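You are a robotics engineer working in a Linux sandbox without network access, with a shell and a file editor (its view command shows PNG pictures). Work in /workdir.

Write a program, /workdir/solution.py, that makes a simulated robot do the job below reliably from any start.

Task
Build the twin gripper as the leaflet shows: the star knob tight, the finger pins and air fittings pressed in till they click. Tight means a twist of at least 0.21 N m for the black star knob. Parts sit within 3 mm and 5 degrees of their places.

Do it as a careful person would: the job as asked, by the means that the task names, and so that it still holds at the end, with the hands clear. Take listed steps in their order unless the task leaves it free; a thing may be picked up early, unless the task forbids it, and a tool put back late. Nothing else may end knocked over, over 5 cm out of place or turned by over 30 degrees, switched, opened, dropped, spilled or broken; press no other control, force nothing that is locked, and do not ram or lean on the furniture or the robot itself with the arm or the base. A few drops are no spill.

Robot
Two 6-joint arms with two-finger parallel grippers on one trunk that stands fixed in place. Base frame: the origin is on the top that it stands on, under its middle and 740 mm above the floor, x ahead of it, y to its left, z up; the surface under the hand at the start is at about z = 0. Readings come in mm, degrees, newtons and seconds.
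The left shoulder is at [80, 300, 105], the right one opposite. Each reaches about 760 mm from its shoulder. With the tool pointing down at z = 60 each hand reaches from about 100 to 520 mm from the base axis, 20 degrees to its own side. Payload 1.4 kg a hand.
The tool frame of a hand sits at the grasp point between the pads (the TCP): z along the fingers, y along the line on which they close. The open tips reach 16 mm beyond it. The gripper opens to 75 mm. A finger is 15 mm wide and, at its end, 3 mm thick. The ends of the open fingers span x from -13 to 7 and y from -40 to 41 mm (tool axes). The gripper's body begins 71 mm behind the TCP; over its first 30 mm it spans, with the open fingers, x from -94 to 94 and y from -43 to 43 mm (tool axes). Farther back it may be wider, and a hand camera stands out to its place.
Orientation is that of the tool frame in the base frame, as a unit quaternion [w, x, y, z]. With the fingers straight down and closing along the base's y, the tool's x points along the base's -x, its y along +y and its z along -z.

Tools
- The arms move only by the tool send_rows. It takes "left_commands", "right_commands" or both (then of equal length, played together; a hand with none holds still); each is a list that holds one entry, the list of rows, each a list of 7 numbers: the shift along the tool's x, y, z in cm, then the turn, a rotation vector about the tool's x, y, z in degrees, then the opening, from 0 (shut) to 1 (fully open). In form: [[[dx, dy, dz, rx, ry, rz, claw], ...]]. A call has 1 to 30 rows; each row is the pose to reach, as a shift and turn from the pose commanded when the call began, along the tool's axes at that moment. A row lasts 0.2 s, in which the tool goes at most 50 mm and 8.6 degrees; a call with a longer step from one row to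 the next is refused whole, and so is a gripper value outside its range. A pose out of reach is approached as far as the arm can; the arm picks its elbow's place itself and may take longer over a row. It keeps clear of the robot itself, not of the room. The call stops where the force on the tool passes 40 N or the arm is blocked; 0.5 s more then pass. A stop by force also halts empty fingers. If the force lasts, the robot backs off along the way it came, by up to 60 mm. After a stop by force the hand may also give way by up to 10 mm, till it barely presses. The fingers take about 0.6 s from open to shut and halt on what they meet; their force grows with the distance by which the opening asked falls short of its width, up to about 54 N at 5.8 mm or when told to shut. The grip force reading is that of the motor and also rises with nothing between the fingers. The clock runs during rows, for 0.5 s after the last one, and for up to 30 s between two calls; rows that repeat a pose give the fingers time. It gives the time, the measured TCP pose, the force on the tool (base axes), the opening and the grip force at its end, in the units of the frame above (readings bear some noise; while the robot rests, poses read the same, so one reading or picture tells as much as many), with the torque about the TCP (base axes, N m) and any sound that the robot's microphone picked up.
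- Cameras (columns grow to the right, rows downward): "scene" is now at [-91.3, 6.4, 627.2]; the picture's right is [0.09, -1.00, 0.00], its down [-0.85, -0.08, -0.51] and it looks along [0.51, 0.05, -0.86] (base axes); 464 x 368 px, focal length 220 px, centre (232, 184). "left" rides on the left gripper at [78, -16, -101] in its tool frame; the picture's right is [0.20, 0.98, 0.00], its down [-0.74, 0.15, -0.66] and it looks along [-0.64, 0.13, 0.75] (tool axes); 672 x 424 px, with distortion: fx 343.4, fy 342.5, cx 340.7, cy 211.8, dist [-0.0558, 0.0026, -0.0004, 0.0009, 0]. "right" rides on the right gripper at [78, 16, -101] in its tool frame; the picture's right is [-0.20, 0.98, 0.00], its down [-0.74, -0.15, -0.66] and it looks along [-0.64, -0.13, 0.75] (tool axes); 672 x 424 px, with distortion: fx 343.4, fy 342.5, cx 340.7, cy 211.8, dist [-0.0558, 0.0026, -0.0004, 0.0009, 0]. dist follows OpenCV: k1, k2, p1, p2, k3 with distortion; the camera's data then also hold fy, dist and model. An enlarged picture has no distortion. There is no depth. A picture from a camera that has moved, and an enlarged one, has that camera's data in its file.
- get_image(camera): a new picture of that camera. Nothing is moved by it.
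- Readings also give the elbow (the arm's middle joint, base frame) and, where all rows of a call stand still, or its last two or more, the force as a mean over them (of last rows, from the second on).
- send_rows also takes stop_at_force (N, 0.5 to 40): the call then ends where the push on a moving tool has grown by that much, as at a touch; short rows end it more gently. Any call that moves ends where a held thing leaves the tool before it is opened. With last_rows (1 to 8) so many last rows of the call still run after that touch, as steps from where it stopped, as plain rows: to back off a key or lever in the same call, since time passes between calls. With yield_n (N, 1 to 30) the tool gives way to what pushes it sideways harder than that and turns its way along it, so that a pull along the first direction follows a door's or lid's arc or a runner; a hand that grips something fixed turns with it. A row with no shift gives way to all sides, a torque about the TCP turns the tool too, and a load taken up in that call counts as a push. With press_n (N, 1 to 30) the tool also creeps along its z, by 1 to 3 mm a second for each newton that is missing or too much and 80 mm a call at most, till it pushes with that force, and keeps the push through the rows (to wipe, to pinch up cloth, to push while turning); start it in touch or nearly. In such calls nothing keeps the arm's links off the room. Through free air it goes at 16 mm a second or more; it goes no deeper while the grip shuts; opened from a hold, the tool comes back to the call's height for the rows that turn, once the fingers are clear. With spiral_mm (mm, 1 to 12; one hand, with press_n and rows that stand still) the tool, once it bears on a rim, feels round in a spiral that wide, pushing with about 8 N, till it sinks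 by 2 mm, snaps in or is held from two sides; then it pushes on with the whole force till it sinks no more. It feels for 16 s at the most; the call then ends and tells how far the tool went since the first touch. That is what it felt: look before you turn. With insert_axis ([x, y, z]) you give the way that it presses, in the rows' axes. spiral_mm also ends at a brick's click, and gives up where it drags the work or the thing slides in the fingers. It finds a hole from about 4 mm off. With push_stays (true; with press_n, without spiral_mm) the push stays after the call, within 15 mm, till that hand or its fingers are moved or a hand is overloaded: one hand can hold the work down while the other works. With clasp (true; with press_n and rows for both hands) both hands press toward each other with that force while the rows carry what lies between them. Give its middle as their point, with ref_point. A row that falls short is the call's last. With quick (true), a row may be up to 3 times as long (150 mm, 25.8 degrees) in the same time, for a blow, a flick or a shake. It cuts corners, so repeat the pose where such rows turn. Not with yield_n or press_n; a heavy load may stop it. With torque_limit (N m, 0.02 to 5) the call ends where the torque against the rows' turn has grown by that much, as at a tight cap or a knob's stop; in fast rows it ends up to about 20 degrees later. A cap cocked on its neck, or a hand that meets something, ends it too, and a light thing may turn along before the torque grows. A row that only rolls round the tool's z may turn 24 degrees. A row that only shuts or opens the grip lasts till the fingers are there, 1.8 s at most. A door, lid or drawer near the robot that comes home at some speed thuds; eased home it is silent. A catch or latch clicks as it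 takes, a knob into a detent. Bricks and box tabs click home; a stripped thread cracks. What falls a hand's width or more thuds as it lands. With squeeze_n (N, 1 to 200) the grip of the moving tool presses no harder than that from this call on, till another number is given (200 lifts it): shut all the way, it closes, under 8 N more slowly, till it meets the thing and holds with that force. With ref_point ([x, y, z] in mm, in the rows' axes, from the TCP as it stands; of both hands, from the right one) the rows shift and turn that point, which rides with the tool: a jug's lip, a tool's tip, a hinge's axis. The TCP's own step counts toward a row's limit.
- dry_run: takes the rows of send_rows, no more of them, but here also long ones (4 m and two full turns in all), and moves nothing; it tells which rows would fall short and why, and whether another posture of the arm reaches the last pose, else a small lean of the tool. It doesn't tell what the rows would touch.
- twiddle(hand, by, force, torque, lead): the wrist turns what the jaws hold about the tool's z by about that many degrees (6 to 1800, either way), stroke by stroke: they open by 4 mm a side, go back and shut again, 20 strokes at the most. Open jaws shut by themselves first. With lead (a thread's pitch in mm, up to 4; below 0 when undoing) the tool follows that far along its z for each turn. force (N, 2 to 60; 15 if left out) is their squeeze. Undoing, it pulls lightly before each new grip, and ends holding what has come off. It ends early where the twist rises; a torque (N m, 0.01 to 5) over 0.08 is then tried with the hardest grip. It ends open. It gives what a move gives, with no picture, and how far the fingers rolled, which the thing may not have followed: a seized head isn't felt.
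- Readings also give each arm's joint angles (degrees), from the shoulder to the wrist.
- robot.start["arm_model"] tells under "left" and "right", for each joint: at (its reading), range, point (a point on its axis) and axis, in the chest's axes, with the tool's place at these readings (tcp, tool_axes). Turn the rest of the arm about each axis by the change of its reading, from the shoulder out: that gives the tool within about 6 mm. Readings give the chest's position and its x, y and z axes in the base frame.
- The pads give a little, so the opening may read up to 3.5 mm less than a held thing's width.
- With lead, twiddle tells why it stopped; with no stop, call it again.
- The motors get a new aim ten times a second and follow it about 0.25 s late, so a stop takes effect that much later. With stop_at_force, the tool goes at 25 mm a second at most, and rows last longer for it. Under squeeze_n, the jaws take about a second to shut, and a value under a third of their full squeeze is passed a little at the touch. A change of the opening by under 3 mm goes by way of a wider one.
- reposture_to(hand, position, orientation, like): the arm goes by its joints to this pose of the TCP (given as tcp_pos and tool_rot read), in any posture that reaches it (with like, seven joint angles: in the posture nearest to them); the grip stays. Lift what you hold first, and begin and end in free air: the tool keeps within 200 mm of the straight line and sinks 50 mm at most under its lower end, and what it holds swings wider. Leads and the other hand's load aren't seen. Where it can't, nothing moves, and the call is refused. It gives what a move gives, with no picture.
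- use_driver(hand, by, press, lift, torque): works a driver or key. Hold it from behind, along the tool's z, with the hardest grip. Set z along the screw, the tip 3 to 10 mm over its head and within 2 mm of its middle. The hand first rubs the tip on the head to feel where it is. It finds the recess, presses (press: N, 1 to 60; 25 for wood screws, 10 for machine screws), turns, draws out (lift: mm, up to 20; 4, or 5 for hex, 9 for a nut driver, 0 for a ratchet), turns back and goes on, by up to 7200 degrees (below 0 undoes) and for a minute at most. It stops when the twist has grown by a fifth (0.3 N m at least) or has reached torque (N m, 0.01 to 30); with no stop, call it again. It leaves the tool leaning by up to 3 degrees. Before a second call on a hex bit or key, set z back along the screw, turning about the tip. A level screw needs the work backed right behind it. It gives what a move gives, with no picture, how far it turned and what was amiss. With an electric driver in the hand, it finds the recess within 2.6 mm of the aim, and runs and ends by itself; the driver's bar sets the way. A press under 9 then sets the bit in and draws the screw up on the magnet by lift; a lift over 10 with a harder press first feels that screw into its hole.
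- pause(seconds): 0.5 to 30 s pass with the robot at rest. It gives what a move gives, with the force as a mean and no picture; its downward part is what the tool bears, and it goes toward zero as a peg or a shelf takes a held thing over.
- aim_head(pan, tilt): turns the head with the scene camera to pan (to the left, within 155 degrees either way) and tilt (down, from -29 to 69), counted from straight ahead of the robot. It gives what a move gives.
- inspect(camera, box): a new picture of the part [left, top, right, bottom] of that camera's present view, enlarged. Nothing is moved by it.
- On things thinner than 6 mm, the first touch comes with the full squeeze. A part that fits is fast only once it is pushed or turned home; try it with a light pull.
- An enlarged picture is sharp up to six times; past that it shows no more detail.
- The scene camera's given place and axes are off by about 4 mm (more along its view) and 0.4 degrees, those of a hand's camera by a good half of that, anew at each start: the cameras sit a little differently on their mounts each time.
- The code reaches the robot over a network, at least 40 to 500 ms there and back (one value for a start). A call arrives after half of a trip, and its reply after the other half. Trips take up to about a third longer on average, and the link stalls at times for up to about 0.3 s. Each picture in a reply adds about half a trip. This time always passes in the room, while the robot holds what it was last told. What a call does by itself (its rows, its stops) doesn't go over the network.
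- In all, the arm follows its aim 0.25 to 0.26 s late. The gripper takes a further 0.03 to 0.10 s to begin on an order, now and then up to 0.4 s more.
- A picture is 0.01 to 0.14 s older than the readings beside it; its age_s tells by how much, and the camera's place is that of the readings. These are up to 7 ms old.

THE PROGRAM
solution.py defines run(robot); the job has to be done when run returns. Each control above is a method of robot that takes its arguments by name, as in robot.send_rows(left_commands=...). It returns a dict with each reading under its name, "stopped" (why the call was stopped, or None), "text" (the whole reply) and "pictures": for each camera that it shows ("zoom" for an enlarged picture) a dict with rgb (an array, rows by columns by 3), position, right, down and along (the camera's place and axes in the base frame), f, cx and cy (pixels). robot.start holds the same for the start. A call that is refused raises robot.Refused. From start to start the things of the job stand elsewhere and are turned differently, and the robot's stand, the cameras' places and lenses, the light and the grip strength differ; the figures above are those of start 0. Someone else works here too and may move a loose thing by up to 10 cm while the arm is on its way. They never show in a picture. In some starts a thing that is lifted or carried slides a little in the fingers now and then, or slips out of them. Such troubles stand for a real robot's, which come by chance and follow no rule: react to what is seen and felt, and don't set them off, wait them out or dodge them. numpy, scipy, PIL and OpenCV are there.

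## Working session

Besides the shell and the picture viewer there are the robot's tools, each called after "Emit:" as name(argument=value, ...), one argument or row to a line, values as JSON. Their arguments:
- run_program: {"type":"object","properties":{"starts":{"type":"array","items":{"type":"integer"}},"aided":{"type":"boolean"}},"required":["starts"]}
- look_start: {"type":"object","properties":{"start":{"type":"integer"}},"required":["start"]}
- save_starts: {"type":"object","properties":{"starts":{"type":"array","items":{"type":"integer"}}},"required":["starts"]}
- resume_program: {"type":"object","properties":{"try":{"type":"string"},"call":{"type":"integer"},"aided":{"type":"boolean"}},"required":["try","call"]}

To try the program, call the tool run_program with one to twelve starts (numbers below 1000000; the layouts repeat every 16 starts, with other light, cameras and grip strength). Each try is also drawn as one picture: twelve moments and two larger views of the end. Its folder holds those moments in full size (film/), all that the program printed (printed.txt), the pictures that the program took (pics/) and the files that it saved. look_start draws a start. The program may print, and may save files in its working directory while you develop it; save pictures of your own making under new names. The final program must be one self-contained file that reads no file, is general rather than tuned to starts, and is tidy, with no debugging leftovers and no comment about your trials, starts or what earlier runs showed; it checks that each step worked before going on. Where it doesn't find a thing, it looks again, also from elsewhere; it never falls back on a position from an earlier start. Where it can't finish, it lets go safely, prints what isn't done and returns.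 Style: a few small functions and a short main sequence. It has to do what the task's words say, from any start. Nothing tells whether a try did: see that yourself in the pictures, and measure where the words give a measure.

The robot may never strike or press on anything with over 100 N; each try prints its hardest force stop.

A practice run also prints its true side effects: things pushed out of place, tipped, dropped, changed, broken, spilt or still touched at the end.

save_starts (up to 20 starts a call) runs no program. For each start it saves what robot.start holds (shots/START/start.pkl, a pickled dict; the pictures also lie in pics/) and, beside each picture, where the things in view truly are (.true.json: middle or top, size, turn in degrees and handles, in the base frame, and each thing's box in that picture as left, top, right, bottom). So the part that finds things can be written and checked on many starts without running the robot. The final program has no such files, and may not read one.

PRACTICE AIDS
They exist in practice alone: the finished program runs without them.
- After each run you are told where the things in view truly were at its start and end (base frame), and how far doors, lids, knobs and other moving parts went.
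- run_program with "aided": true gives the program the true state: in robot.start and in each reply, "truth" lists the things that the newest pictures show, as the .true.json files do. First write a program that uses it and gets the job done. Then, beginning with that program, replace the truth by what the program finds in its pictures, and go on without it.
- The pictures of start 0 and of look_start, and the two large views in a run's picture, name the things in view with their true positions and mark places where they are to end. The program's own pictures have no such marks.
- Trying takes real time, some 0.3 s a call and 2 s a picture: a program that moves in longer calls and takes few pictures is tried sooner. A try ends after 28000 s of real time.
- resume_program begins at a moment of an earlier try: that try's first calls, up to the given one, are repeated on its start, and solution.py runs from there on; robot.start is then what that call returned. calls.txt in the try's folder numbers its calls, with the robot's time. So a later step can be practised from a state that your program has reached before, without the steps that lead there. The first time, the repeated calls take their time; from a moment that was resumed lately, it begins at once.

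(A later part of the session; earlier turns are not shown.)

```bash
cd /workdir; cat src/a_geo.py src/b_vis.py
```

```text
"""Builds the twin gripper on its fixture.

Things are found by fitting their shapes to the pictures. Lengths are in mm, angles in degrees
(joints in radians), and a pose is a 4 x 4 matrix in the base frame.
"""
from contextlib import suppress
from copy import copy
from dataclasses import dataclass, replace
from functools import cached_property, lru_cache
from itertools import cycle

import cv2
import numpy as np
from numpy.linalg import inv, norm
from scipy.optimize import least_squares
from scipy.spatial import ConvexHull, cKDTree
from scipy.spatial.transform import Rotation


class Trouble(Exception):
    """A step did not work out."""


# ---------------------------------------------------------------- poses

def pose(rotvec=(0, 0, 0), place=(0, 0, 0)):
    T = np.eye(4)
    T[:3, :3] = Rotation.from_rotvec(np.array(rotvec, float), degrees=True).as_matrix()
    T[:3, 3] = place
    return T


def shift(x=0, y=0, z=0):
    return pose(place=(x, y, z))


def turn(x=0, y=0, z=0):
    return pose((x, y, z))


def rotvec(T):
    return Rotation.from_matrix(T[..., :3, :3]).as_rotvec(degrees=True)


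def move(T, points):
    return points @ T[:3, :3].T + T[:3, 3]


def twist(T):
    return np.concatenate([rotvec(T), T[..., :3, 3]], -1)


def unit(v):
    return v / (norm(v, axis=-1, keepdims=True) + 1e-12)


def between(A, B, share):
    D = inv(A) @ B
    return A @ pose(share * rotvec(D), share * D[:3, 3])


def tilt(T):
    return np.degrees(np.arccos(np.clip(T[..., 2, 2], -1, 1)))


def lowest(points, T):
    return (T[..., 2, :3] @ points.T).min(-1) + T[..., 2, 3]


# ---------------------------------------------------------------- shapes

class Solid:
    """A convex piece: its corners, face planes, and edges with the normals of their two faces.

    A piece with rounded edges is given by its core, which the true surface wraps at the distance bevel.
    """

    def __init__(self, points, colour=None, bevel=0):
        self.points, self.colour, self.bevel = np.array(points, float), colour, bevel
        hull = ConvexHull(self.points)
        faces, self.triangles = hull.equations, self.points[hull.simplices]
        self.planes = faces[np.unique(faces.round(4), axis=0, return_index=True)[1]]
        self.edges = np.array([
            [*np.delete(self.triangles[i], k, 0), faces[i, :3], faces[j, :3]]
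            for i, near in enumerate(hull.neighbors) for k, j in enumerate(near)
            if i < j and faces[i, :3] @ faces[j, :3] < 0.9999])


def circle(r, z, at=(0, 0), n=32):
    a = np.arange(n) * 2 * np.pi / n
    r *= 1 + 3.3 / n ** 2
    return np.c_[at[0] + r * np.cos(a), at[1] + r * np.sin(a), np.full(n, z)]


def rod(r, z, colour=None, at=(0, 0), n=32, chamfer=0, bevel=0):
    r, low, high = r - bevel, z[0] + bevel, z[1] - bevel
    rings = [(r, low), (r, high - chamfer), (r - chamfer, high)]
    return Solid(np.vstack([circle(*ring, at, n) for ring in rings[:2 + (chamfer > 0)]]), colour, bevel)


def box(x, y, z, colour=None, cut=0, bevel=0):
    x, y, z = (np.sort((-s, s) if np.isscalar(s) else s) + (bevel, -bevel) for s in (x, y, z))
    return Solid([(a - np.sign(a) * u, b - np.sign(b) * v, c) for a in x for b in y for c in z
                  for u, v in {(0, cut), (cut, 0)}], colour, bevel)


def mark(points, normal=(0, 0, 1)):
    """A closed line drawn on a face, such as the rim of a hole."""
    return np.array([[points[i - 1], points[i], normal, normal] for i in range(len(points))], float)


class Shape:
    """Convex solids and marks on them."""

    def __init__(self, solids, marks=()):
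        self.solids, self.marks = list(solids), list(marks)
        self.edges = np.vstack([s.edges for s in self.solids] + self.marks)
        self.bevels = np.zeros(len(self.edges))
        self.bevels[:sum(len(s.edges) for s in self.solids)] = [s.bevel for s in self.solids for _ in s.edges]
        bend = (self.edges[:, 2] * self.edges[:, 3]).sum(1)
        self.sharp = (bend < 0.85) | (bend > 0.99999)
        self.corners = np.vstack([s.points for s in self.solids])
        self.middle = (self.corners.min(0) + self.corners.max(0)) / 2
        self.colours = sorted({s.colour for s in self.solids} - {None})

    @cached_property
    def skin(self):
        """Points all over the surface, some 3 mm apart, or more on large solids."""
        clouds = []
        for solid in self.solids:
            step, points = np.clip(np.ptp(solid.points, axis=0).max() / 25, 3, 9), []
            for a, b, c in solid.triangles:
                u, v = np.meshgrid(*(np.linspace(0, 1, int(1.2 * norm(p - a) / step) + 2) for p in (b, c)))
                inside = u + v <= 1.001
                points.append(a + np.outer(u[inside], b - a) + np.outer(v[inside], c - a))
            points = np.vstack(points)
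            clouds.append(points[np.unique(np.round(points / step), axis=0, return_index=True)[1]])
        return np.vstack(clouds)

    def hides(self, eye, points):
        """Tells for each point whether the shape is in the way of the eye."""
        hidden = np.zeros(len(points), bool)
        for solid in self.solids:
            normal, offset = solid.planes[:, :3].T, solid.planes[:, 3]
            if (eye @ normal + offset).max() > 0:
                slope = (eye - points) @ normal
                t = -(points @ normal + offset + 0.05) / np.where(abs(slope) < 1e-9, 1e-9, slope)
                hidden |= np.where(slope < 0, t, 0).max(1).clip(0) < np.where(slope >= 0, t, 1).min(1)
        return hidden

    def outline(self, eye, step):
        """Evenly spread points on the edges that the eye sees, and the edges' directions there."""
        p, q, a, b = self.edges.transpose(1, 0, 2)
        front_a, front_b = ((a * (eye - p)).sum(1) > 0), ((b * (eye - p)).sum(1) > 0)
        seen, across = (front_a != front_b) | (front_a & self.sharp), np.cross(q - p, p - eye)
        out = unit(np.where((front_a != front_b)[:, None], across * (across * (a + b)).sum(1)[:, None], a + b))
        p, along = (p + self.bevels[:, None] * out)[seen], (q - p)[seen]
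        ends = np.cumsum(norm(np.cross(along, unit(p - eye)), axis=1))
        at = np.arange(step / 2, ends[-1], step)
        i = np.searchsorted(ends, at)
        points = p[i] + ((ends[i] - at) / np.diff(ends, prepend=0)[i])[:, None] * along[i]
        free = ~self.hides(eye, points)
        return points[free], unit(along[i])[free]


def join(things):
    """One shape made of several (shape, pose) pairs."""
    solids = [Solid(move(T, s.points), s.colour, s.bevel) for shape, T in things for s in shape.solids]
    return Shape(solids, [m @ T[:3, :3].T + np.outer((1, 1, 0, 0), T[:3, 3]) for shape, T in things for m in shape.marks])


BOTH = (-1, 1)
OPEN = 75
FIXTURE = Shape(
    [box(50, 50, (0, 7.9), bevel=1.4), rod(55, (18, 32.2), n=64, bevel=1.1), box(21, 72.9, (31, 42), bevel=1.6),
     rod(6, (40, 50.1), bevel=0.4), rod(2.9, (48, 74.2), n=16, chamfer=1)]
    + [rod(2.97, (40, 50.9), at=(11 * a, 55 * b), n=16, chamfer=0.7) for a in BOTH for b in BOTH],
    [mark(circle(4.25, 32.2, (-37.1, 25 * s))) for s in BOTH]
    + [mark([(-44.5, -7.05, 32.2), (-44.5, 7.05, 32.2), (-37.1, 7.05, 32.2), (-37.1, -7.05, 32.2)])])
OVERHANG = Shape([rod(55, (0, 18)), box(21, 72.9, (0, 31))])
UNIT = Shape(
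    [box((10, 26), 15, (0, 12.1), 'blue', bevel=0.85), box(15, 20, (0, 40), 'blue', cut=1.5, bevel=0.9)]
    + [box(8.8, (2.65 * s, 19.3 * s), (38, 49.85), bevel=0.25) for s in BOTH],
    [mark(circle(3.93, 49.85, (0, 11 * s))) for s in BOTH]
    + [mark([(-15, y * s, z) for y, z in ((6.8, 3.3), (9.3, 3.3), (9.3, 36.7), (6.8, 36.7))], (-1, 0, 0))
       for s in BOTH])
BAR = Shape([box(39, 12, (0, 11), 'red', cut=1.4, bevel=1)], [mark(circle(3.73, 11))])
KNOB = Shape(
    [rod(7.7, (0, 8.8), 'black'), rod(13.8, (8.8, 18.85), 'black')]
    + [rod(4.7, (8.8, 18.75), 'black', at, 16) for at in circle(10.4, 0, n=7)] + [rod(6.18, (19.9, 20), 'gold')],
    [mark(circle(3.27, 20))])
PIN = Shape([rod(3.5, (0, 10), bevel=0.5), rod(6.55, (8.8, 12.1), bevel=0.3),
             rod(6.5, (11, 37.05), 'orange', chamfer=1.2, bevel=0.55)])
FITTING = Shape([rod(4.1, (0, 10), 'brass', bevel=0.5), rod(7, (9.1, 25.6), 'brass'), rod(6.47, (27.1, 29.9), 'blue')],
                [mark(circle(2.94, 29.9))])
HOLDERS = [Shape([box(17.5, half, (0, 16), cut=3)], [mark(circle(4, 16, (0, y))) for y in holes])
           for half, holes in ((80, (-60, -20, 20, 60)), (45, (-22.5, 22.5)))]
LEAFLET = Shape([Solid([(x + d, 210 * s, z) for x, z in ((0, 0), (152, 263)) for d in (0, 2) for s in BOTH])])
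POLE = Shape([rod(52, (0, 15), at=(6, 0)), Solid(np.vstack([circle(30, 0, (6, 0)), circle(27, 350, (-65, 0))]))])
FINGER_CUTS = ((14.5, -5.96, 5.73, 0, 2.93), (-13.09, -29.29, 6.37, 0.67, 7.4),    # z, far x, near x, inner y, outer y
               (-41.5, -53.08, 7.13, 2.15, 18.46))
OPEN_FINGERS = Shape(
    Solid([(x, s * (OPEN / 2 + y), z) for z, far, near, inner, outer in FINGER_CUTS[i:i + 2]
           for x, y in ((far, inner), (near, inner), (near, outer), (max(far, -9.25), outer))])
    for s in BOTH for i in (0, 1))


@lru_cache(None)
def hand_shape(opening):
    """The room that the hand takes up, in the tool frame."""
    solids = [box((-94, 20), 45, (-105, -69)), box((-94, 102), 43, (-240, -104))]
    for s in BOTH:
        solids += [box((-93, 14), (s * opening / 2, s * (opening / 2 + 22)), (-71, -52)),
                   Solid([(x, s * (opening / 2 + y), z) for z, far, near, thick in ((14.5, -6, 5.7, 3), (-52, -70, 9, 21))
                          for x in (far, near) for y in (0, thick)])]
    return Shape(solids)


@dataclass(eq=False)
class Kind:
    name: str
    shape: Shape
    period: float       # the turn about its axis after which it looks the same; 0 if it is round
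    grips: tuple        # (turn about its axis, height of the pads' ends, width between the pads)
    seats: tuple        # its places on the fixture
    depth: float        # its height over the seat where it may first touch
    entered: float      # the height under which it has found its way in
    falls: tuple        # the turns about x and y by which it may fall over

    @cached_property
    def rests(self):
        """The ways in which it may rest on the table, upright first, with its middle over the origin."""
        return [shift(*-move(R, self.shape.middle)[:2], max(s.bevel - lowest(s.points, R) for s in self.shape.solids)) @ R
                for R in (turn(*angles) for angles in ((0, 0), *self.falls))]

    @cached_property
    def turns(self):
        """The turns about its axis that make no difference to how it is held or seated."""
        return [turn(z=a) for a in (ROUND if self.period < 90 else range(0, 360, self.period))]


ROUND = range(0, 360, 15)
UNITS = Kind('gripper unit', UNIT, 360, ((90, 23, 30), (270, 23, 30), (0, 34, 40), (180, 34, 40)),
             tuple(shift(0, 55 * s, 42) @ turn(z=-90 * s) for s in BOTH), 9, 5,
             ((90, 0), (-90, 0), (0, -90), (0, 111), (0, 180)))
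BARS = Kind('clamp bar', BAR, 180, ((0, 6.5, 23.9), (180, 6.5, 23.9)), (shift(z=54) @ turn(z=90),), 28, 16, ((90, 0),))
KNOBS = Kind('star knob', KNOB, 360 / 7, tuple((a, 10.5, 30.5) for a in ROUND), (shift(z=65),), 9.5, 8.5,
             ((0, -54), (0, -90), (0, 180)))
PINS = Kind('finger pin', PIN, 0, tuple((a, 23, 12.9) for a in ROUND),
            tuple(shift(11 * a, 55 * b, 83) for a in BOTH for b in BOTH), 10, 12, ((0, 90), (0, 180)))
FITTINGS = Kind('air fitting', FITTING, 0, tuple((a, 20, 14) for a in ROUND),
                tuple(shift(-37.1, 25 * s, 23) for s in BOTH), 10, 12, ((0, 90), (0, 180)))
KINDS = UNITS, BARS, KNOBS, PINS, FITTINGS


# ---------------------------------------------------------------- pictures

COLOURS = dict(red=(-15, 8, 0.3, 2), orange=(8, 27, 0.3, 2), blue=(205, 250, 0.28, 2),    # hue and strength ranges
               brass=(27, 52, 0.22, 0.74), gold=(22, 78, 0.17, 0.74))


class View:
    """An undistorted picture with its camera's pose; blockers are (shape, pose) pairs that may hide things."""

    def __init__(self, picture, camera=None, blockers=()):
        self.rgb, self.f = picture['rgb'], picture['f']
        self.centre = np.array([picture['cx'], picture['cy']]) - 0.5
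        self.size = np.array(self.rgb.shape[1::-1])
        self.camera = camera_pose(picture) if camera is None else camera
        self.eye, self.blockers = self.camera[:3, 3], list(blockers)
        self.smooth = cv2.GaussianBlur(self.rgb.astype(np.float32), (0, 0), 0.7)

    def pixel(self, points):
        p = (points - self.eye) @ self.camera[:3, :3]
        return p[..., :2] / p[..., 2:].clip(1) * self.f + self.centre

    def ray(self, pixel):
        return self.camera[:3, :3] @ np.r_[(pixel - self.centre) / self.f, 1]

    def ground(self, pixel, height):
        ray = self.ray(pixel)
        return self.eye + ray * (height - self.eye[2]) / min(ray[2], -0.01)

    def sees(self, points, blockers=()):
        u = self.pixel(points)
        free = (u > 5).all(1) & (u < self.size - 7).all(1)
        for shape, T in [*self.blockers, *blockers]:
            free[free] = ~shape.hides(move(inv(T), self.eye), move(inv(T), points[free]))
        return free

    def outline(self, shape, T, blockers=(), spacing=4):
        """Points on the shape's visible edges, their pixels, and the edges' normals in the picture."""
        eye = move(inv(T), self.eye)
        points, along = shape.outline(eye, spacing * norm(eye) / self.f)
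        points, ahead = move(T, points), move(T, points + 0.1 * along)
        free = self.sees(points, blockers)
        u = self.pixel(points[free])
        return points[free], u, unit(self.pixel(ahead[free]) - u) @ [[0, 1], [-1, 0]]

    @cached_property
    def edge_maps(self):
        """How much each place looks like an edge, for twelve directions, at half size."""
        grey = cv2.GaussianBlur(np.sqrt(self.smooth + 10), (0, 0), 1.2)
        gx, gy = (cv2.Sobel(grey, cv2.CV_32F, *d, scale=1 / 8) for d in ((1, 0), (0, 1)))
        xx, xy, yy = ((a * b).mean(2) for a, b in ((gx, gx), (gx, gy), (gy, gy)))
        maps = []
        for a in np.arange(12) * np.pi / 6:
            m = cv2.blur((xx - yy) * np.cos(a) + 2 * xy * np.sin(a) - (xx + yy) / 2, (3, 3))
            m = np.sqrt(m.clip(0)).astype(np.float32)
            m = cv2.resize(m / (m + 0.05), None, fx=0.5, fy=0.5, interpolation=cv2.INTER_AREA)
            m = cv2.GaussianBlur(m, (0, 0), 0.8)
            maps.append(m - cv2.blur(m, (15, 15)))
        return np.array(maps)

    @cached_property
    def colours(self):
        """How much each pixel has of each of the parts' colours, with the table taken for grey."""
        balanced = self.smooth / np.median(self.smooth[self.smooth.max(2) > 0.7 * self.smooth.mean()], 0)
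        hue, strength, light = cv2.split(cv2.cvtColor(balanced.astype(np.float32), cv2.COLOR_RGB2HSV))
        masks = {name: np.clip(0.5 + np.minimum(strength - pale, vivid - strength) / 0.1, 0, 1)
                 * ((hue - low) % 360 < high - low) for name, (low, high, pale, vivid) in COLOURS.items()}
        masks['black'] = np.clip((0.8 - light) / 0.3, 0, 1) * np.clip((0.6 - strength) / 0.2, 0, 1)
        return masks


def camera_pose(picture):
    axes = np.array([picture['right'], picture['down'], picture['along']]).T
    return pose(Rotation.from_matrix(axes).as_rotvec(degrees=True), picture['position'])


def slide(view, shape, T, reach, blockers=()):
    """Slides the shape's outline over the picture; gives the best score and the pixel shift for it."""
    _, u, normal = view.outline(shape, T, blockers, 5)
    r = int(reach / 2)
    bins = np.round(np.arctan2(normal[:, 1], normal[:, 0]) * 12 / np.pi).astype(int) % 12
    height, width = view.edge_maps.shape[1:]
    score = np.zeros((2 * r + 1, 2 * r + 1), np.float32)
    for (x, y), k in zip(np.round((u - 0.5) / 2).astype(int), bins):
        x0, x1, y0, y1 = max(x - r, 0), min(x + r + 1, width), max(y - r, 0), min(y + r + 1, height)
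        score[y0 - y + r:y1 - y + r, x0 - x + r:x1 - x + r] += view.edge_maps[k, y0:y1, x0:x1]
    y, x = np.unravel_index(score.argmax(), score.shape)
    return score.max() / (len(u) + 30), 2.0 * np.array([x - r, y - r])


def nearest_edges(view, u, normal, spread):
    """Offsets along the normals to the picture's nearest strong edges, and a weight for each."""
    steps = np.arange(-int(2.5 * spread + 2), int(2.5 * spread + 2) + 1)
    rays = u[:, None] + steps[None, :, None] * normal[:, None]
    side = (normal @ [[0, 1], [-1, 0]])[:, None]
    profile = sum(cv2.remap(view.smooth, (rays + a * side).astype(np.float32), None, cv2.INTER_LINEAR,
                            borderMode=cv2.BORDER_REPLICATE) for a in range(-2, 3)) / 5
    slope = np.sqrt(((profile[:, 2:] - profile[:, :-2]) ** 2).mean(2)) / 2
    a, b, c, steps = slope[:, :-2], slope[:, 1:-1], slope[:, 2:], steps[2:-2]
    score = np.where((b >= a) & (b > c), b / (b + 3) * np.exp(-0.5 * (steps / spread) ** 2), 0)
    best = np.arange(len(u)), score.argmax(1)
    a, b, c = a[best], b[best], c[best]
    offset = steps[best[1]] + np.clip(0.5 * (a - c) / (a - 2 * b + c - 1e-6), -0.5, 0.5)
    return offset, np.where(score[best] > 0, (b / (b + 3)) ** 2, 0)


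def fit(views, shape, T, doubt, frame=None, start=None, blockers=(), rough=1.5):
    """Fits the shape's edges to the pictures; gives its pose and the share of its edges that were found.

    doubt tells how far the pose T may be off: three turns and three shifts, in the given frame.
    The search begins at start, which may be off by rough mm.
    """
    frame = shift(*move(T, shape.middle)) if frame is None else frame
    held, prior = inv(frame) @ T, np.diag(0.5 / np.square(doubt))
    T = T if start is None else start
    x = twist(inv(frame) @ T @ inv(held))
    for share in (1, 0.7, 0.5, 0.3, 0.2, 0.1, 0, 0):
        matches = []
        for view in views:
            points, u, normal = view.outline(shape, T, blockers)
            spread = 1 + share * np.clip(rough * view.f / norm(frame[:3, 3] - view.eye), 2.5, 12)
            if len(u) > 12:
                offset, weight = nearest_edges(view, u, normal, spread)
                matches.append((view, move(inv(T), points), u + normal * offset[:, None], normal, weight, spread))
        if not matches:
            return T, 0
        for _ in range(3):
            H, b, found = prior, -prior @ x, []
            for view, points, goal, normal, weight, spread in matches:
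                p = move(inv(view.camera) @ T, points)
                miss = ((goal - view.pixel(move(T, points))) * normal).sum(1)
                g = np.c_[normal, -(normal * p[:, :2]).sum(1) / p[:, 2]] * view.f / p[:, 2:]
                g = g @ view.camera[:3, :3].T @ (frame @ pose(x[:3]))[:3, :3]
                J = np.c_[np.radians(np.cross(move(held, points), g)), g]
                w = weight / (1 + (miss / (0.7 * spread)) ** 2) ** 2
                H, b = H + J.T @ (J * w[:, None]), b + J.T @ (w * miss)
                found += list((abs(miss) < 1.2) & (weight > 0.1))
            x += np.linalg.solve(H, b)
            T = frame @ pose(x[:3], x[3:]) @ held
    return T, np.mean(found)


def track(views, shape, T, doubt, reach, frame=None, turns=((0, 0, 0),), blockers=(), rough=1.5):
    """Like fit, for a shape that may be off by reach mm and by one of the turns."""
    view, frame = views[0], shift(*move(T, shape.middle)) if frame is None else frame
    guesses = []
    for angles in turns:
        U = frame @ pose(angles) @ inv(frame) @ T
        middle = move(U, shape.middle)
        score, step = slide(view, shape, U, reach * view.f / norm(middle - view.eye), blockers)
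        ray = unit(view.ray(view.pixel(middle) + step))
        guesses.append((score, shift(*view.eye + ray * norm(middle - view.eye) - middle) @ U))
    starts = [T] + [U for _, U in sorted(guesses, key=lambda g: -g[0])[:2]]
    return max((fit(views, shape, T, doubt, frame, U, blockers, rough) for U in starts), key=lambda f: f[1])


def scan(view, shape, guesses, reach):
    """The best (score, pose) by its edges for a shape that stands within reach pixels of a guess."""
    results = []
    for T in guesses:
        score, step = slide(view, shape, T, reach)
        middle = move(T, shape.middle)
        results.append((score, shift(*view.ground(view.pixel(middle) + step, middle[2]) - middle) @ T))
    fits = [fit([view], shape, T, (0.5, 0.5, 10, 10, 10, 6))[0] for _, T in sorted(results, key=lambda r: -r[0])[:4]]
    return max(((slide(view, shape, T, 0)[0], T) for T in fits), key=lambda f: f[0])


def likeness(view, shape, T, reach=0):
    """Matches the shape's colours with the picture; gives the best score and the pose shifted to it."""
    middle = move(T, shape.middle)
    scale = 1.2 * norm(middle - view.eye) / view.f
    u = view.pixel(move(T, shape.corners))
    corner, size = u.min(0) - 5 / scale, (np.ptp(u, axis=0) * scale + 11).clip(1, 250).astype(int)

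    def paint(canvas, solid, at, value):
        hull = cv2.convexHull(((view.pixel(move(at, solid.points)) - corner) * scale).astype(np.float32))
        cv2.fillConvexPoly(canvas, (hull * 16).clip(-3e5, 3e5).astype(np.int32), value, shift=4)

    known = cv2.warpAffine(np.ones(view.rgb.shape[:2], np.uint8), np.c_[np.eye(2) * scale, -corner * scale], size)
    for other, at in view.blockers:
        for solid in other.solids:
            p = move(inv(view.camera) @ at, solid.points)
            if p[:, 2].min() > 5 and norm(p.mean(0)) < norm(middle - view.eye):
                paint(known, solid, at, 0)
    labels = np.zeros_like(known)
    for i in np.argsort([-norm(move(T, solid.points.mean(0)) - view.eye) for solid in shape.solids]):
        paint(labels, shape.solids[i], T, int(i) + 1)
    known[np.isin(labels, [i + 1 for i, s in enumerate(shape.solids) if not s.colour])] = 0
    around, scores = cv2.dilate(labels, np.ones((9, 9))) > 0, []
    crop = np.c_[np.eye(2) * scale, reach - corner * scale]
    for colour in shape.colours:
        whole = np.isin(labels, [i + 1 for i, s in enumerate(shape.solids) if s.colour == colour])
        inside, outside = known * (cv2.erode(whole.astype(np.uint8), np.ones((2, 2))) > 0), known * (around & ~whole)
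        template = inside / max(inside.sum(), 0.3 * whole.sum(), 1) - outside / max(outside.sum(), 1)
        seen = cv2.warpAffine(view.colours[colour], crop, tuple(int(s) + 2 * reach for s in size))
        scores.append((whole.sum(), cv2.matchTemplate(seen, template.astype(np.float32), cv2.TM_CCORR)))
    scores = [score for area, score in scores if area >= 0.04 * max(area for area, _ in scores)]
    score = (np.mean(scores, 0) + np.min(scores, 0)) / 2
    y, x = np.unravel_index(score.argmax(), score.shape)
    step = (np.array([x, y]) - reach) / scale
    return score.max(), shift(*view.ground(view.pixel(middle) + step, middle[2]) - middle) @ T


def candidates(view, kind, rest, pixel):
    """The likeliest few poses for a part that shows at the pixel and rests in a given way."""
    shape, period = kind.shape, kind.period if abs(rest[2, 2]) > 0.9 else 360
    place, chosen = shift(*view.ground(pixel, move(rest, shape.middle)[2])[:2]), []
    guesses = [likeness(view, shape, place @ turn(z=a) @ rest, 26)
               for a in np.linspace(0, period, int(period / 12) or 1, endpoint=False)]
    reach = 6 * view.f / norm(place[:3, 3] - view.eye)
    guesses = [(score + 1.5 * slide(view, shape, T, reach)[0], T) for score, T in guesses if score > 0.35]
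    for _, T in sorted(guesses, key=lambda g: -g[0]):
        if all(norm(rotvec(inv(U) @ T)) > 0.06 * period for U in chosen):
            chosen.append(T)
    return chosen[:3]


def recognise(view, kind, pixel):
    """The best (score, pose) for a part of this kind that shows at the pixel, upright or fallen over."""
    results = [(0, None)]
    for rest in kind.rests:
        for T in candidates(view, kind, rest, pixel):
            T, found = track([view], kind.shape, T, (0.7, 0.7, 10, 5, 5, 2), 7)
            results.append((0.55 * likeness(view, kind.shape, T, 1)[0] + 0.45 * found - 0.04 * (tilt(rest) > 1), T))
        if max(score for score, _ in results) > 0.84:
            break
    return max(results, key=lambda r: r[0])


def detect(view, kind, wanted):
    """All (score, pose) of loose parts of this kind in the picture whose places are wanted."""
    shape, results = kind.shape, []
    for colour in shape.colours:
        mask = cv2.morphologyEx((view.colours[colour] > 0.6).astype(np.uint8), cv2.MORPH_OPEN, np.ones((2, 2)))
        _, _, stats, centres = cv2.connectedComponentsWithStats(mask)
        for area, pixel in zip(stats[1:, cv2.CC_STAT_AREA], centres[1:]):
            spot = view.ground(pixel, shape.middle[2])
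            size = area * (norm(spot - view.eye) / view.f) ** 2 / np.ptp(shape.corners, axis=0).prod() ** (2 / 3)
            fresh = all(score < 0.7 or norm(spot - move(T, shape.middle)) > 15 for score, T in results)
            if 0.05 < size < 4 and fresh and wanted(spot):
                results.append(recognise(view, kind, pixel))
    return [r for r in results if r[0] > 0.4]
```

```bash
cd /workdir; cat src/c_arm.py src/d_plan.py
```

```text
# ---------------------------------------------------------------- arms

JOINTS = [0, 1, 3, 4, 5, 6]
STIFFNESS = np.array([80, 80, 80, 10, 10, 10])     # of the joints, in N m to the radian


def enlarge(robot, camera, box):
    return robot.inspect(camera=camera, box=[float(b) for b in box])['pictures']['zoom']


class Arm:
    """An arm and its camera. Its poses and joint angles are true ones: readings are corrected for its errors."""

    def __init__(self, robot, side):
        self.robot, self.side, self.reading = robot, side, robot.start
        self.sign = 1 if side == 'left' else -1
        model, chest = robot.start['arm_model'][side], np.array(robot.start['chest axes']).T
        self.zero, self.limits = (np.radians(np.array(model[key])[JOINTS]) for key in ('at', 'range'))
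        self.points = np.array(model['point'])[JOINTS] @ chest.T + robot.start['chest position']
        self.axes = unit(np.array(model['axis'])[JOINTS] @ chest.T)
        self.tool = pose(Rotation.from_matrix(chest @ np.array(model['tool_axes']).T).as_rotvec(degrees=True),
                         chest @ model['tcp'] + robot.start['chest position'])
        self.base = np.r_[self.points[0, :2], 0]
        self.offsets, self.stand, self.lens = np.zeros(6), np.eye(4), np.eye(4)
        self.picture = robot.start['pictures'][side]
        self.mount = inv(self.read_pose()) @ camera_pose(self.picture)
        self.opening, self.load, self.grip, self.clicked = OPEN, None, None, False

    def chain(self, q):
        """Tool poses for joint angles, and the twists of the joints at the tool."""
        T, points, axes = np.broadcast_to(np.eye(4), q.shape[:-1] + (4, 4)), [], []
        for point, axis, angle in zip(self.points, self.axes, (q - self.zero).T):
            points.append(T[..., :3, :3] @ point + T[..., :3, 3])
            axes.append(T[..., :3, :3] @ axis)
            K = np.zeros((4, 4))
            K[:3] = np.c_[np.cross(np.eye(3), axis), np.cross(point, axis)]
            T = T @ (np.eye(4) + np.multiply.outer(np.sin(angle), K) + np.multiply.outer(1 - np.cos(angle), K @ K))
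        T, points, axes = T @ self.tool, np.stack(points, -2), np.stack(axes, -2)
        return T, np.concatenate([np.degrees(axes), np.cross(axes, T[..., None, :3, 3] - points)], -1)

    def forward(self, q):
        return self.stand @ self.chain(q)[0]

    def inverse(self, goals):
        """Joint angles for tool poses, and the degrees left to the nearest joint limit (negative: out of reach)."""
        goals = inv(self.stand) @ np.reshape(goals, (-1, 4, 4))
        q, weight = np.tile(np.radians([0, 20, 90, 70, 90, 0]), (len(goals), 1)), np.array([3, 3, 3, 1, 1, 1])
        q[:, 0] = np.arctan2(*(goals[:, :3, 3] - 150 * goals[:, :3, 2] - self.base).T[1::-1]) * self.axes[0, 2]
        for _ in range(25):
            T, J = self.chain(q)
            miss = weight * np.c_[rotvec(goals @ inv(T)), goals[:, :3, 3] - T[:, :3, 3]]
            J = J * weight
            step = np.linalg.solve(J @ J.transpose(0, 2, 1) + 30 * np.eye(6), J @ miss[..., None])[..., 0]
            q = q + step / np.maximum(1, abs(step).max(1) / 0.5)[:, None]
            if abs(miss).max() < 0.02:
                break
        q = (q + np.pi) % (2 * np.pi) - np.pi
        margin = np.degrees(np.minimum(q - self.limits[:, 0], self.limits[:, 1] - q) - abs(self.offsets)).min(1)
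        return q, np.where(abs(miss).max(1) < 0.5, np.minimum(margin, np.degrees(q[:, 2]) - 20), -1)

    def reach(self, goals):
        """Joint angles for tool poses; where the joints' ranges forbid one, its place counts more than its turn."""
        goals = np.reshape(goals, (-1, 4, 4))
        q, margin = self.inverse(goals)
        low, high = self.limits.T + self.offsets + np.radians([[2, 2, 18, 2, 2, 2], [-2] * 6])
        for i in np.flatnonzero(margin < 0):
            def miss(x):
                T = self.forward(x)
                return np.r_[0.3 * rotvec(goals[i] @ inv(T)), goals[i, :3, 3] - T[:3, 3]]

            q[i] = least_squares(miss, q[i].clip(low, high), bounds=(low, high)).x
        return q

    def read(self, name):
        return self.reading[f'{self.side}_{name}']

    def read_pose(self):
        w, *xyz = self.read('tool_rot')
        return pose(Rotation.from_quat([*xyz, w]).as_rotvec(degrees=True), self.read('tcp_pos'))

    def joints(self):
        return np.radians(np.array(self.read('joint angles'))[JOINTS]) + self.offsets

    def correction(self, q):
        """Takes a tool pose as it is read, near the joint angles q, to the true one."""
        return self.forward(q) @ inv(self.chain(q - self.offsets)[0])

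    def pose(self):
        return self.correction(self.joints()) @ self.read_pose()

    def hand(self):
        """The hand and what it holds, as (shape, pose in the tool frame) pairs."""
        hand = [(hand_shape(round(self.read('grip_width'))), np.eye(4))]
        return hand + ([(self.load.kind.shape, self.grip)] if self.load else [])

    def stance(self, outward, radius, height, lean):
        """A tool pose at an angle outward from straight ahead of the shoulder."""
        return shift(*self.base) @ turn(z=self.sign * outward) @ shift(radius, 0, height) @ turn(y=180 - lean)

    def rows(self, path):
        steps = twist(inv(self.read_pose()) @ self.chain(np.array(path) - self.offsets)[0])
        return [[*map(float, s[3:] / 10), *map(float, s[:3]), self.opening / OPEN] for s in steps]

    def send(self, rows, **options):
        if norm(rows[0][:3]) > 4.5 or norm(rows[0][3:6]) > 8:
            rows = [[value / 2 for value in rows[0][:6]] + rows[0][6:]] + rows
        try:
            self.reading = self.robot.send_rows(**{f'{self.side}_commands': [rows]}, **options)
        except self.robot.Refused as refusal:
            raise Trouble(f'the {self.side} arm refused a move ({refusal})')
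        self.clicked |= 'snap' in self.reading.get('heard', '')
        stopped = self.reading['stopped']
        if stopped and (not options or 'left the tool' in stopped):
            raise Trouble(f'the {self.side} arm was {stopped}')

    def allows(self, T):
        """Asks the robot whether the hand may come down to a pose, and a little beyond, and stay clear of its body."""
        near = [shift(5 * a, 5 * b, -4) @ T for a in BOTH for b in BOTH]
        rows = self.rows(self.reach([self.stance(0, 260, 190, 20), shift(z=50) @ T, *near]))
        text = self.robot.dry_run(**{f'{self.side}_commands': [rows]})['text']
        note('dry', T[:3, 3], text[:400])  # dev
        return not set('23456') & set(text.partition('fall short')[2].partition('(')[0])

    def still(self, count=1):
        return [[0, 0, 0, 0, 0, 0, self.opening / OPEN]] * count

    def set_opening(self, opening):
        if opening != self.opening:
            self.opening = float(min(opening, OPEN))
            self.send(self.still(2))

    def follow(self, corners, speed=30):
        """Goes through the joint angles at speed mm a row, and slowly at both ends."""
        corners = np.array([self.joints(), *corners])
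        dense = np.vstack([np.linspace(a, b, 30) for a, b in zip(corners, corners[1:])])
        T = self.forward(dense)
        steps = twist(inv(T[:-1]) @ T[1:])
        way = np.cumsum(np.r_[0, np.maximum(norm(steps[:, :3], axis=1) / 6, norm(steps[:, 3:], axis=1) / speed)])
        times = np.linspace(0, way[-1] + 2, int(way[-1]) + 4)[1:]
        done = way[-1] * np.interp(times, [0, 1, 2, way[-1] + 2], [0, 0.2, 1, way[-1] + 1]) / (way[-1] + 1)
        path = np.array([np.interp(done, way, q) for q in dense.T]).T
        for part in np.array_split(path, -(-len(path) // 24)):
            self.send(self.rows(part))

    def nudge(self, goal, speed=8):
        """Goes straight to a pose nearby; gives the way by which the tool stays behind."""
        now = self.pose()
        step = twist(inv(now) @ goal)
        count = int(max(norm(step[:3]) / 3, norm(step[3:]) / speed)) + 1
        q = self.reach([between(now, goal, (i + 1) / count) for i in range(count)])
        for part in np.array_split(q, -(-count // 24)):
            self.send(self.rows(part))
        return self.forward(q[-1])[:3, 3] - self.pose()[:3, 3]

    def settle(self, goal, within, point=np.zeros(3), tries=10):
        """Corrects the joints' sag and friction till a point of the tool is within so many mm of its goal."""
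        lag = 0
        for _ in range(tries):
            now = self.pose()
            miss = move(goal, point) - move(now, point)
            note('settle', miss, rotvec(goal @ inv(now)), lag)  # dev
            if norm(miss * (1, 1, 0.6)) < within and norm(rotvec(inv(now) @ goal)) < 1.5 * within:
                return
            lag = lag + self.nudge(between(now, goal, 1 if norm(miss) > 4 else 0.8))
            if norm(lag) > 16:
                raise Trouble(f'the {self.side} hand is held back')

    def approach(self, goal, within, point):
        """Like settle, but every try comes from above and from one side, which takes up the play in all joints."""
        for count in range(7):
            now = self.pose()
            miss = move(goal, point) - move(now, point)
            note('approach', miss, rotvec(goal @ inv(now)))  # dev
            if count and norm(miss * (1, 1, 0.45)) < within and norm(rotvec(inv(now) @ goal)) < 2 * within:
                return
            if norm(miss) > 12 or norm(rotvec(inv(now) @ goal)) > 5:
                self.nudge(shift(z=4) @ goal)
            aim = between(self.pose(), goal, 0.75 if count and norm(miss) < 2 else 1)
            q, raised = self.reach([aim, shift(z=10) @ aim])
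            way = np.where(abs(raised - q) > 0.004, np.sign(raised - q), 1) * np.maximum(abs(raised - q), 0.013)
            self.send(self.rows([q + share * way for share in (1, 1, 0.6, 0.3, 0.1, 0)]))

    def lower(self):
        """Goes down till the tool bears on something with a few newtons, and eases that off again."""
        lag = 0
        for _ in range(22):
            lag -= self.nudge(shift(z=-2) @ self.pose(), 1.2)[2]
            if lag > 4.5:
                break
        self.nudge(shift(z=lag - 2) @ self.pose())

    def push(self, force, point, way):
        """Takes the tool down by so many mm and presses a point of it down for a moment, allowing for the joints' give."""
        T, q = self.pose(), self.joints()
        J = self.chain(q)[1]
        give = -force * (J[:, 3:] + np.cross(np.radians(J[:, :3]), T[:3, :3] @ point))[:, 2] / 1000 / STIFFNESS
        down, rows = self.reach(shift(z=-way) @ T)[0] - q, np.arange(1, 19)
        path = q + np.outer(np.interp(rows, (0, 6), (0, 1)), down) + np.outer(np.interp(rows, (0, 9, 12, 18), (0, 1, 1, 0)), give)
        self.send(self.rows(path.clip(*self.limits.T + self.offsets)))

    def look(self, points=None, blockers=()):
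        """A picture from the hand camera, enlarged round the points if some are given."""
        lens, tool = self.picture, self.pose()
        size = np.array(lens['rgb'].shape[1::-1])
        low, high = 0 * size, size
        if points is not None:
            p = move(inv(tool @ self.mount @ self.lens), points)
            u = p[:, :2] / p[:, 2:].clip(1) * lens['f'] + (lens['cx'], lens['cy'])
            half = size / 2 * np.clip(((np.ptp(u, axis=0) + 50) / size).max(), 0.25, 1)
            middle = np.clip((u.min(0) + u.max(0)) / 2, half, size - half)
            low, high = middle - half, middle + half
        picture = enlarge(self.robot, self.side, [*low, *high])
        camera = self.correction(self.joints()) @ camera_pose(picture) @ self.lens
        view = View(picture, camera, blockers)
        view.tool = camera @ inv(self.mount @ self.lens)
        return view


# ---------------------------------------------------------------- the bench

@dataclass(eq=False)
class Part:
    kind: Kind
    pose: np.ndarray
    score: float = 1

    @property
    def middle(self):
        return move(self.pose, self.kind.shape.middle)

    def put(self, T):
        """Takes a new pose, in that one of its look-alike turns which is nearest to the old one."""
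        D, period = inv(T) @ self.pose, self.kind.period
        angle = np.degrees(np.arctan2(D[1, 0] - D[0, 1], D[0, 0] + D[1, 1]))
        self.pose = T @ turn(z=(round(angle / period) * period if period else angle) * (tilt(D) < 25))


class Bench:
    """What is known to stand on the table, and the arms that work there."""

    def __init__(self, robot):
        self.robot, self.arms = robot, [Arm(robot, 'left'), Arm(robot, 'right')]
        self.fixture, self.scene_error = None, np.eye(4)
        self.furniture = [(POLE, np.eye(4))]
        self.loose, self.built, self.tight, self.tried = [], {}, False, []
        self.overview, self.pans = None, cycle((0, 20, -20))

    def assembly(self, but=None):
        return [(FIXTURE, self.fixture)] + [(p.kind.shape, p.pose) for p in self.built.values() if p is not but]

    def fixed(self, but=None):
        return self.furniture + (self.assembly(but) if self.fixture is not None else [])

    def things(self, but=None):
        return self.fixed(but) + [(p.kind.shape, p.pose) for p in self.loose if p is not but]

    def room(self, but=None):
        """The surfaces that a hand from above has to keep clear of."""
        return cKDTree(np.vstack([move(T, s.skin) for s, T in [(OVERHANG, self.fixture), *self.things(but)]]) * STRETCH)

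    def free_seats(self, kind):
        return [i for i in range(len(kind.seats)) if (kind, i) not in self.built]

    def missing(self, kind):
        held = [arm.load for arm in self.arms if arm.load]
        return len(self.free_seats(kind)) - sum(p.kind is kind for p in self.loose + held)

    def ahead(self, kind):
        """The bench as it will be when the last part of this kind has its turn."""
        later, done = copy(self), KINDS[:KINDS.index(kind) + 1]
        later.loose = [p for p in self.loose if p.kind not in done]
        later.built = {(k, i): Part(k, self.fixture @ T) for k in done[:-1] for i, T in enumerate(k.seats)} | self.built
        return later

    def update(self, views, near=None):
        """Brings the loose parts up to date with the pictures, everywhere or near a place."""
        def wanted(spot):
            return (norm(spot - near) < 160 if near is not None else -20 < spot[0] < 620) and view.sees(spot[None])[0]

        for kind in filter(self.free_seats, KINDS):
            found, known = [], [p for p in self.loose if p.kind is kind]
            for view in views:
                found += [Part(kind, T, score) for score, T in detect(view, kind, wanted) if score > 0.58]
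            parts = []
            for new in sorted(found, key=lambda p: -p.score):
                if all(norm(new.middle - p.middle) > 0.7 * np.ptp(kind.shape.corners[:, 0]) + 3 for p in parts):
                    old = next((p for p in known if norm(new.middle - p.middle) < 20 and p not in parts), new)
                    old.put(new.pose)
                    old.score = new.score
                    parts.append(old)
            unseen = [p for p in known if p not in parts and not any(is_gone(view, p) for view in views)]
            parts = sorted(parts + unseen, key=lambda p: 0.15 * (p in unseen) - p.score)
            self.loose = [p for p in self.loose if p not in known] + parts[:self.missing(kind) + len(known)]
        note('loose', '; '.join('%s %.0f,%.0f,%.0f s%.2f t%.0f' % (p.kind.name[-4:], *p.middle, p.score, tilt(p.pose)) for p in self.loose))  # dev


def is_gone(view, part):
    in_view = norm(part.middle - view.eye) < 330 and view.sees(move(part.pose, part.kind.shape.corners)).mean() > 0.8
    return in_view and likeness(view, part.kind.shape, part.pose, 8)[0] < 0.15


# ---------------------------------------------------------------- planning

STRETCH = (1, 1, 2)     # heights are surer than places, so gaps in height count double
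REST = 35, 230, 190, 20
LEANS = [a for a in range(-180, 180, 5) if a % 10 == 0 or abs(a) > 30]
RELAY = 30              # the cost of setting a part down to take it anew


def gaps(room, points, poses, most=30):
    """For each tool pose, the gap between the tool's points and the room, and their least height."""
    placed = points @ poses[:, :3, :3].transpose(0, 2, 1) + poses[:, None, :3, 3]
    return room.query(placed * STRETCH, distance_upper_bound=most)[0].min(1).clip(0, most), placed[..., 2].min(1)


def above(arm, T, height, pull):
    """Joint angles for the tool raised to a height and pulled in, but not too close to its shoulder."""
    out = (T[:3, 3] - arm.base) * (1, 1, 0)
    place = arm.base + unit(out) * max(norm(out) - pull, 210) + (0, 0, max(height, T[2, 3]))
    return arm.reach(pose(rotvec(T), place) if height else T)[0]


def travel(arm, bench, goal):
    """Takes the hand to a pose by a way that stays clear of all things, and high over any that were moved."""
    start, (end,), room = arm.pose(), arm.reach(goal), bench.room()
    points = np.vstack([move(T, shape.skin[::3]) for shape, T in arm.hand()])
    ways = []
    for height, pull in [(0, 0), (110, 0), (150, 0), (180, 0), (150, 60), (190, 60), (190, 130), (220, 200)]:
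        corners = [arm.joints(), above(arm, start, height, pull), above(arm, goal, height, pull), end]
        path = np.vstack([np.linspace(a, b, n) for a, b, n in zip(corners, corners[1:], (8, 24, 8))])
        poses = arm.forward(path)
        gap, low = gaps(room, points, poses)
        gap = np.minimum.reduce([gap, low - 45, 3 * (138 - np.degrees(path[:, 2]))])
        wanted = np.minimum.reduce([gap[i] + 0.3 * norm(poses[:, :3, 3] - poses[i, :3, 3], axis=1) for i in (0, -1)])
        ways.append(((gap - np.minimum(wanted, 28)).min(), corners))
        if ways[-1][0] > -2:
            break
    spare, corners = max(ways, key=lambda w: w[0])
    note('travel', arm.side, goal[:3, 3], len(ways), spare)  # dev
    if spare < -15:
        raise Trouble(f'the {arm.side} arm has no free way')
    arm.follow(corners[1:])


def rest(arm, bench):
    """Takes the hand to where it is in nobody's way."""
    if norm(twist(inv(arm.pose()) @ arm.stance(*REST))) > 30:
        travel(arm, bench, arm.stance(*REST))


def is_level(tools, opening):
    """Tells for tool poses whether the fingers point down, close level and stay above the table."""
    return (tilt(tools) > 108) & (abs(tools[:, 2, 1]) < 0.2) & (lowest(hand_shape(round(opening)).corners, tools) > -1)


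def rate(arm, room, tools, opening, rise, least=3):
    """A cost for working at each tool pose and coming down to it from rise mm; infinite where that won't do."""
    q, margin = arm.inverse(np.concatenate([tools, shift(z=rise) @ tools]))
    margin, elbow, cost = margin.reshape(2, -1).min(0), np.degrees(q[:len(tools), 2]), np.full(len(tools), np.inf)
    able = np.flatnonzero((margin > least) & (elbow < 139) & is_level(tools, opening))
    if len(able):
        gap, _ = gaps(room, hand_shape(round(opening)).skin, tools[able], 16)
        ease = 3 * np.exp(-margin[able] / 5) + 0.3 * q[able, 5] ** 2 + ((elbow[able] - 125).clip(0) / 6) ** 2
        cost[able] = np.where(gap > least, ease + ((180 - tilt(tools[able])) / 25) ** 2 + 12 * np.exp(-gap / 3), np.inf)
    return cost


@dataclass
class Grasp:
    arm: Arm
    part: Part
    tool: np.ndarray    # in the part's frame
    width: float
    style: tuple        # grasps of one style differ only by a look-alike turn of the part
    cost: float = 0

    @property
    def goal(self):
        """The tool's pose, with the fingertips kept off the table."""
        T = self.part.pose @ self.tool
        return shift(z=max(0, 2.5 - lowest(hand_shape(round(self.width)).corners, T))) @ T


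def grasps(arm, part):
    """The grasps that suit the way in which the part rests."""
    every = []
    for angle, height, width in part.kind.grips:
        tools = shift(z=height) @ turn(z=angle) @ np.array([turn(y=180 - lean) for lean in LEANS]) @ shift(z=-11.5)
        every += [Grasp(arm, part, tool, width, (arm.side, lean, angle * (part.kind.period == 360)), (width > 35) / 2)
                  for tool, lean, level in zip(tools, LEANS, is_level(part.pose @ tools, width)) if level]
    return every


def rated_grasps(bench, part, spare, rise):
    """The grasps that the arms can reach with so much spare opening, with their costs."""
    room, options = bench.room(but=part), []
    for arm in bench.arms:
        every = grasps(arm, part)
        for width in {g.width for g in every}:
            some = [g for g in every if g.width == width]
            costs = rate(arm, room, np.array([g.goal for g in some]), width + spare, rise)
            options += [replace(g, cost=g.cost + cost) for g, cost in zip(some, costs) if cost < np.inf]
    return options


def pick_options(bench, part):
    """The grasps for picking the part; those that see little of it or were tried before cost more."""
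    options, corners = rated_grasps(bench, part, 13, 45), move(part.pose, part.kind.shape.corners[::5])
    near = [(shape, inv(T)) for shape, T in bench.things(but=part) if norm(T[:3, 3] - part.middle) < 200]
    for g in options:
        eye = (g.goal @ g.arm.mount)[:3, 3]
        hidden = [shape.hides(move(T, eye), move(T, corners)) for shape, T in near]
        g.cost += 6 * np.any(hidden + [np.zeros(len(corners))], 0).mean()
        g.cost += 4 * sum(norm(twist(inv(T) @ g.goal)) < 22 for T in bench.tried if norm(T[:3, 3] - part.middle) < 50)
    return options


def onward_costs(bench, kind, index):
    """For each style of grasp, the cost of seating such a part, or else of setting it down as upright as may be."""
    offers = [(RELAY + tilt(T) / 6 + ((180 - tilt(g.goal)) / 25) ** 2, g.style)
              for T in kind.rests for arm in bench.arms for g in grasps(arm, Part(kind, T))]
    seated = rated_grasps(bench, Part(kind, bench.fixture @ kind.seats[index]), 7, kind.depth + 12)
    offers += [(g.cost, g.style) for g in seated if kind is not KNOBS or g.style[1] == 0]
    return {style: cost for cost, style in sorted(offers, reverse=True)}


def best_grasp(options, onward=None):
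    """The cheapest grasp that the robot allows, with its cost, counting the onward cost of its style."""
    costs = [g.cost + (0 if onward is None else onward.get(g.style, np.inf)) for g in options]
    ranked = [(costs[i], options[i]) for i in np.argsort(costs)[:40] if costs[i] < np.inf]
    return next(((cost, g) for cost, g in ranked if g.arm.allows(g.goal)), (np.inf, None))


def choose(bench, kind):
    """The next grasp and the seat that it is for; no seat if a part has to be set down in a better way first."""
    parts = [p for p in bench.loose if p.kind is kind]
    if not parts:
        raise Trouble(f'no {kind.name} was found')
    options, plans = [pick_options(bench, p) for p in parts], []
    for index in sorted(bench.free_seats(kind), key=lambda i: -kind.seats[i][0, 3]):
        onward = onward_costs(bench, kind, index)
        plans = sorted((plan for plan in (best_grasp(some, onward) for some in options) if plan[1]), key=lambda p: -p[0])
        for _, grasp in plans:
            if onward[grasp.style] < RELAY:
                return grasp, index
    if plans:
        return plans[-1][1], None
    for part in sorted(bench.loose, key=lambda p: norm(p.middle - parts[0].middle)):
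        grasp = norm(part.middle - parts[0].middle) < 110 and best_grasp(pick_options(bench, part))[1]
        if grasp:
            return grasp, None
    raise Trouble(f'the {kind.name} cannot be reached')


def free_spot(arm, bench):
    """A pose on the table for the held part, from where it can best be taken to its seat later."""
    kind, opening = arm.load.kind, arm.read('grip_width') + 8
    room, later = bench.room(), bench.ahead(kind)
    onward = onward_costs(later, kind, later.free_seats(kind)[0])
    places = np.array([(x, y, 0) for x in range(120, 440, 45) for y in range(-150, 340, 45)
                       if np.hypot(x - 60, abs(y) - 300) > 190])
    clear = np.minimum(*(r.query(places)[0] for r in (room, later.room()))) - kind.shape.corners[:, 0].max()
    places = places[np.argsort(norm(places - bench.fixture[:3, 3], axis=1) / 20 - clear.clip(0, 50))[:14]]
    rests = np.array([T @ R for T in kind.rests for R in (kind.turns if abs(T[2, 2]) < 0.9 else kind.turns[:1])])
    rests = rests[is_level(rests @ inv(arm.grip), opening)]
    poses = np.array([shift(*place) @ turn(z=a) @ T for place in places for a in ROUND for T in rests]).reshape(-1, 4, 4)
    costs, spots = rate(arm, room, poses @ inv(arm.grip), opening, 40) if len(poses) else np.zeros(0), []
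    for i in np.argsort(costs + tilt(poses) / 6 + np.random.default_rng(0).uniform(0, 5, len(poses)))[:18]:
        if costs[i] < np.inf and arm.allows(poses[i] @ inv(arm.grip)):
            spots.append((costs[i] + min(best_grasp(pick_options(later, Part(kind, poses[i])), onward)[0], 90), poses[i]))
    note('spots', ['%.1f %.0f,%.0f t%.0f' % (c, *T[:2, 3], tilt(T)) for c, T in spots])  # dev
    if not spots:
        raise Trouble(f'there is no place for the {kind.name}')
    return min(spots, key=lambda spot: spot[0])[1]
```

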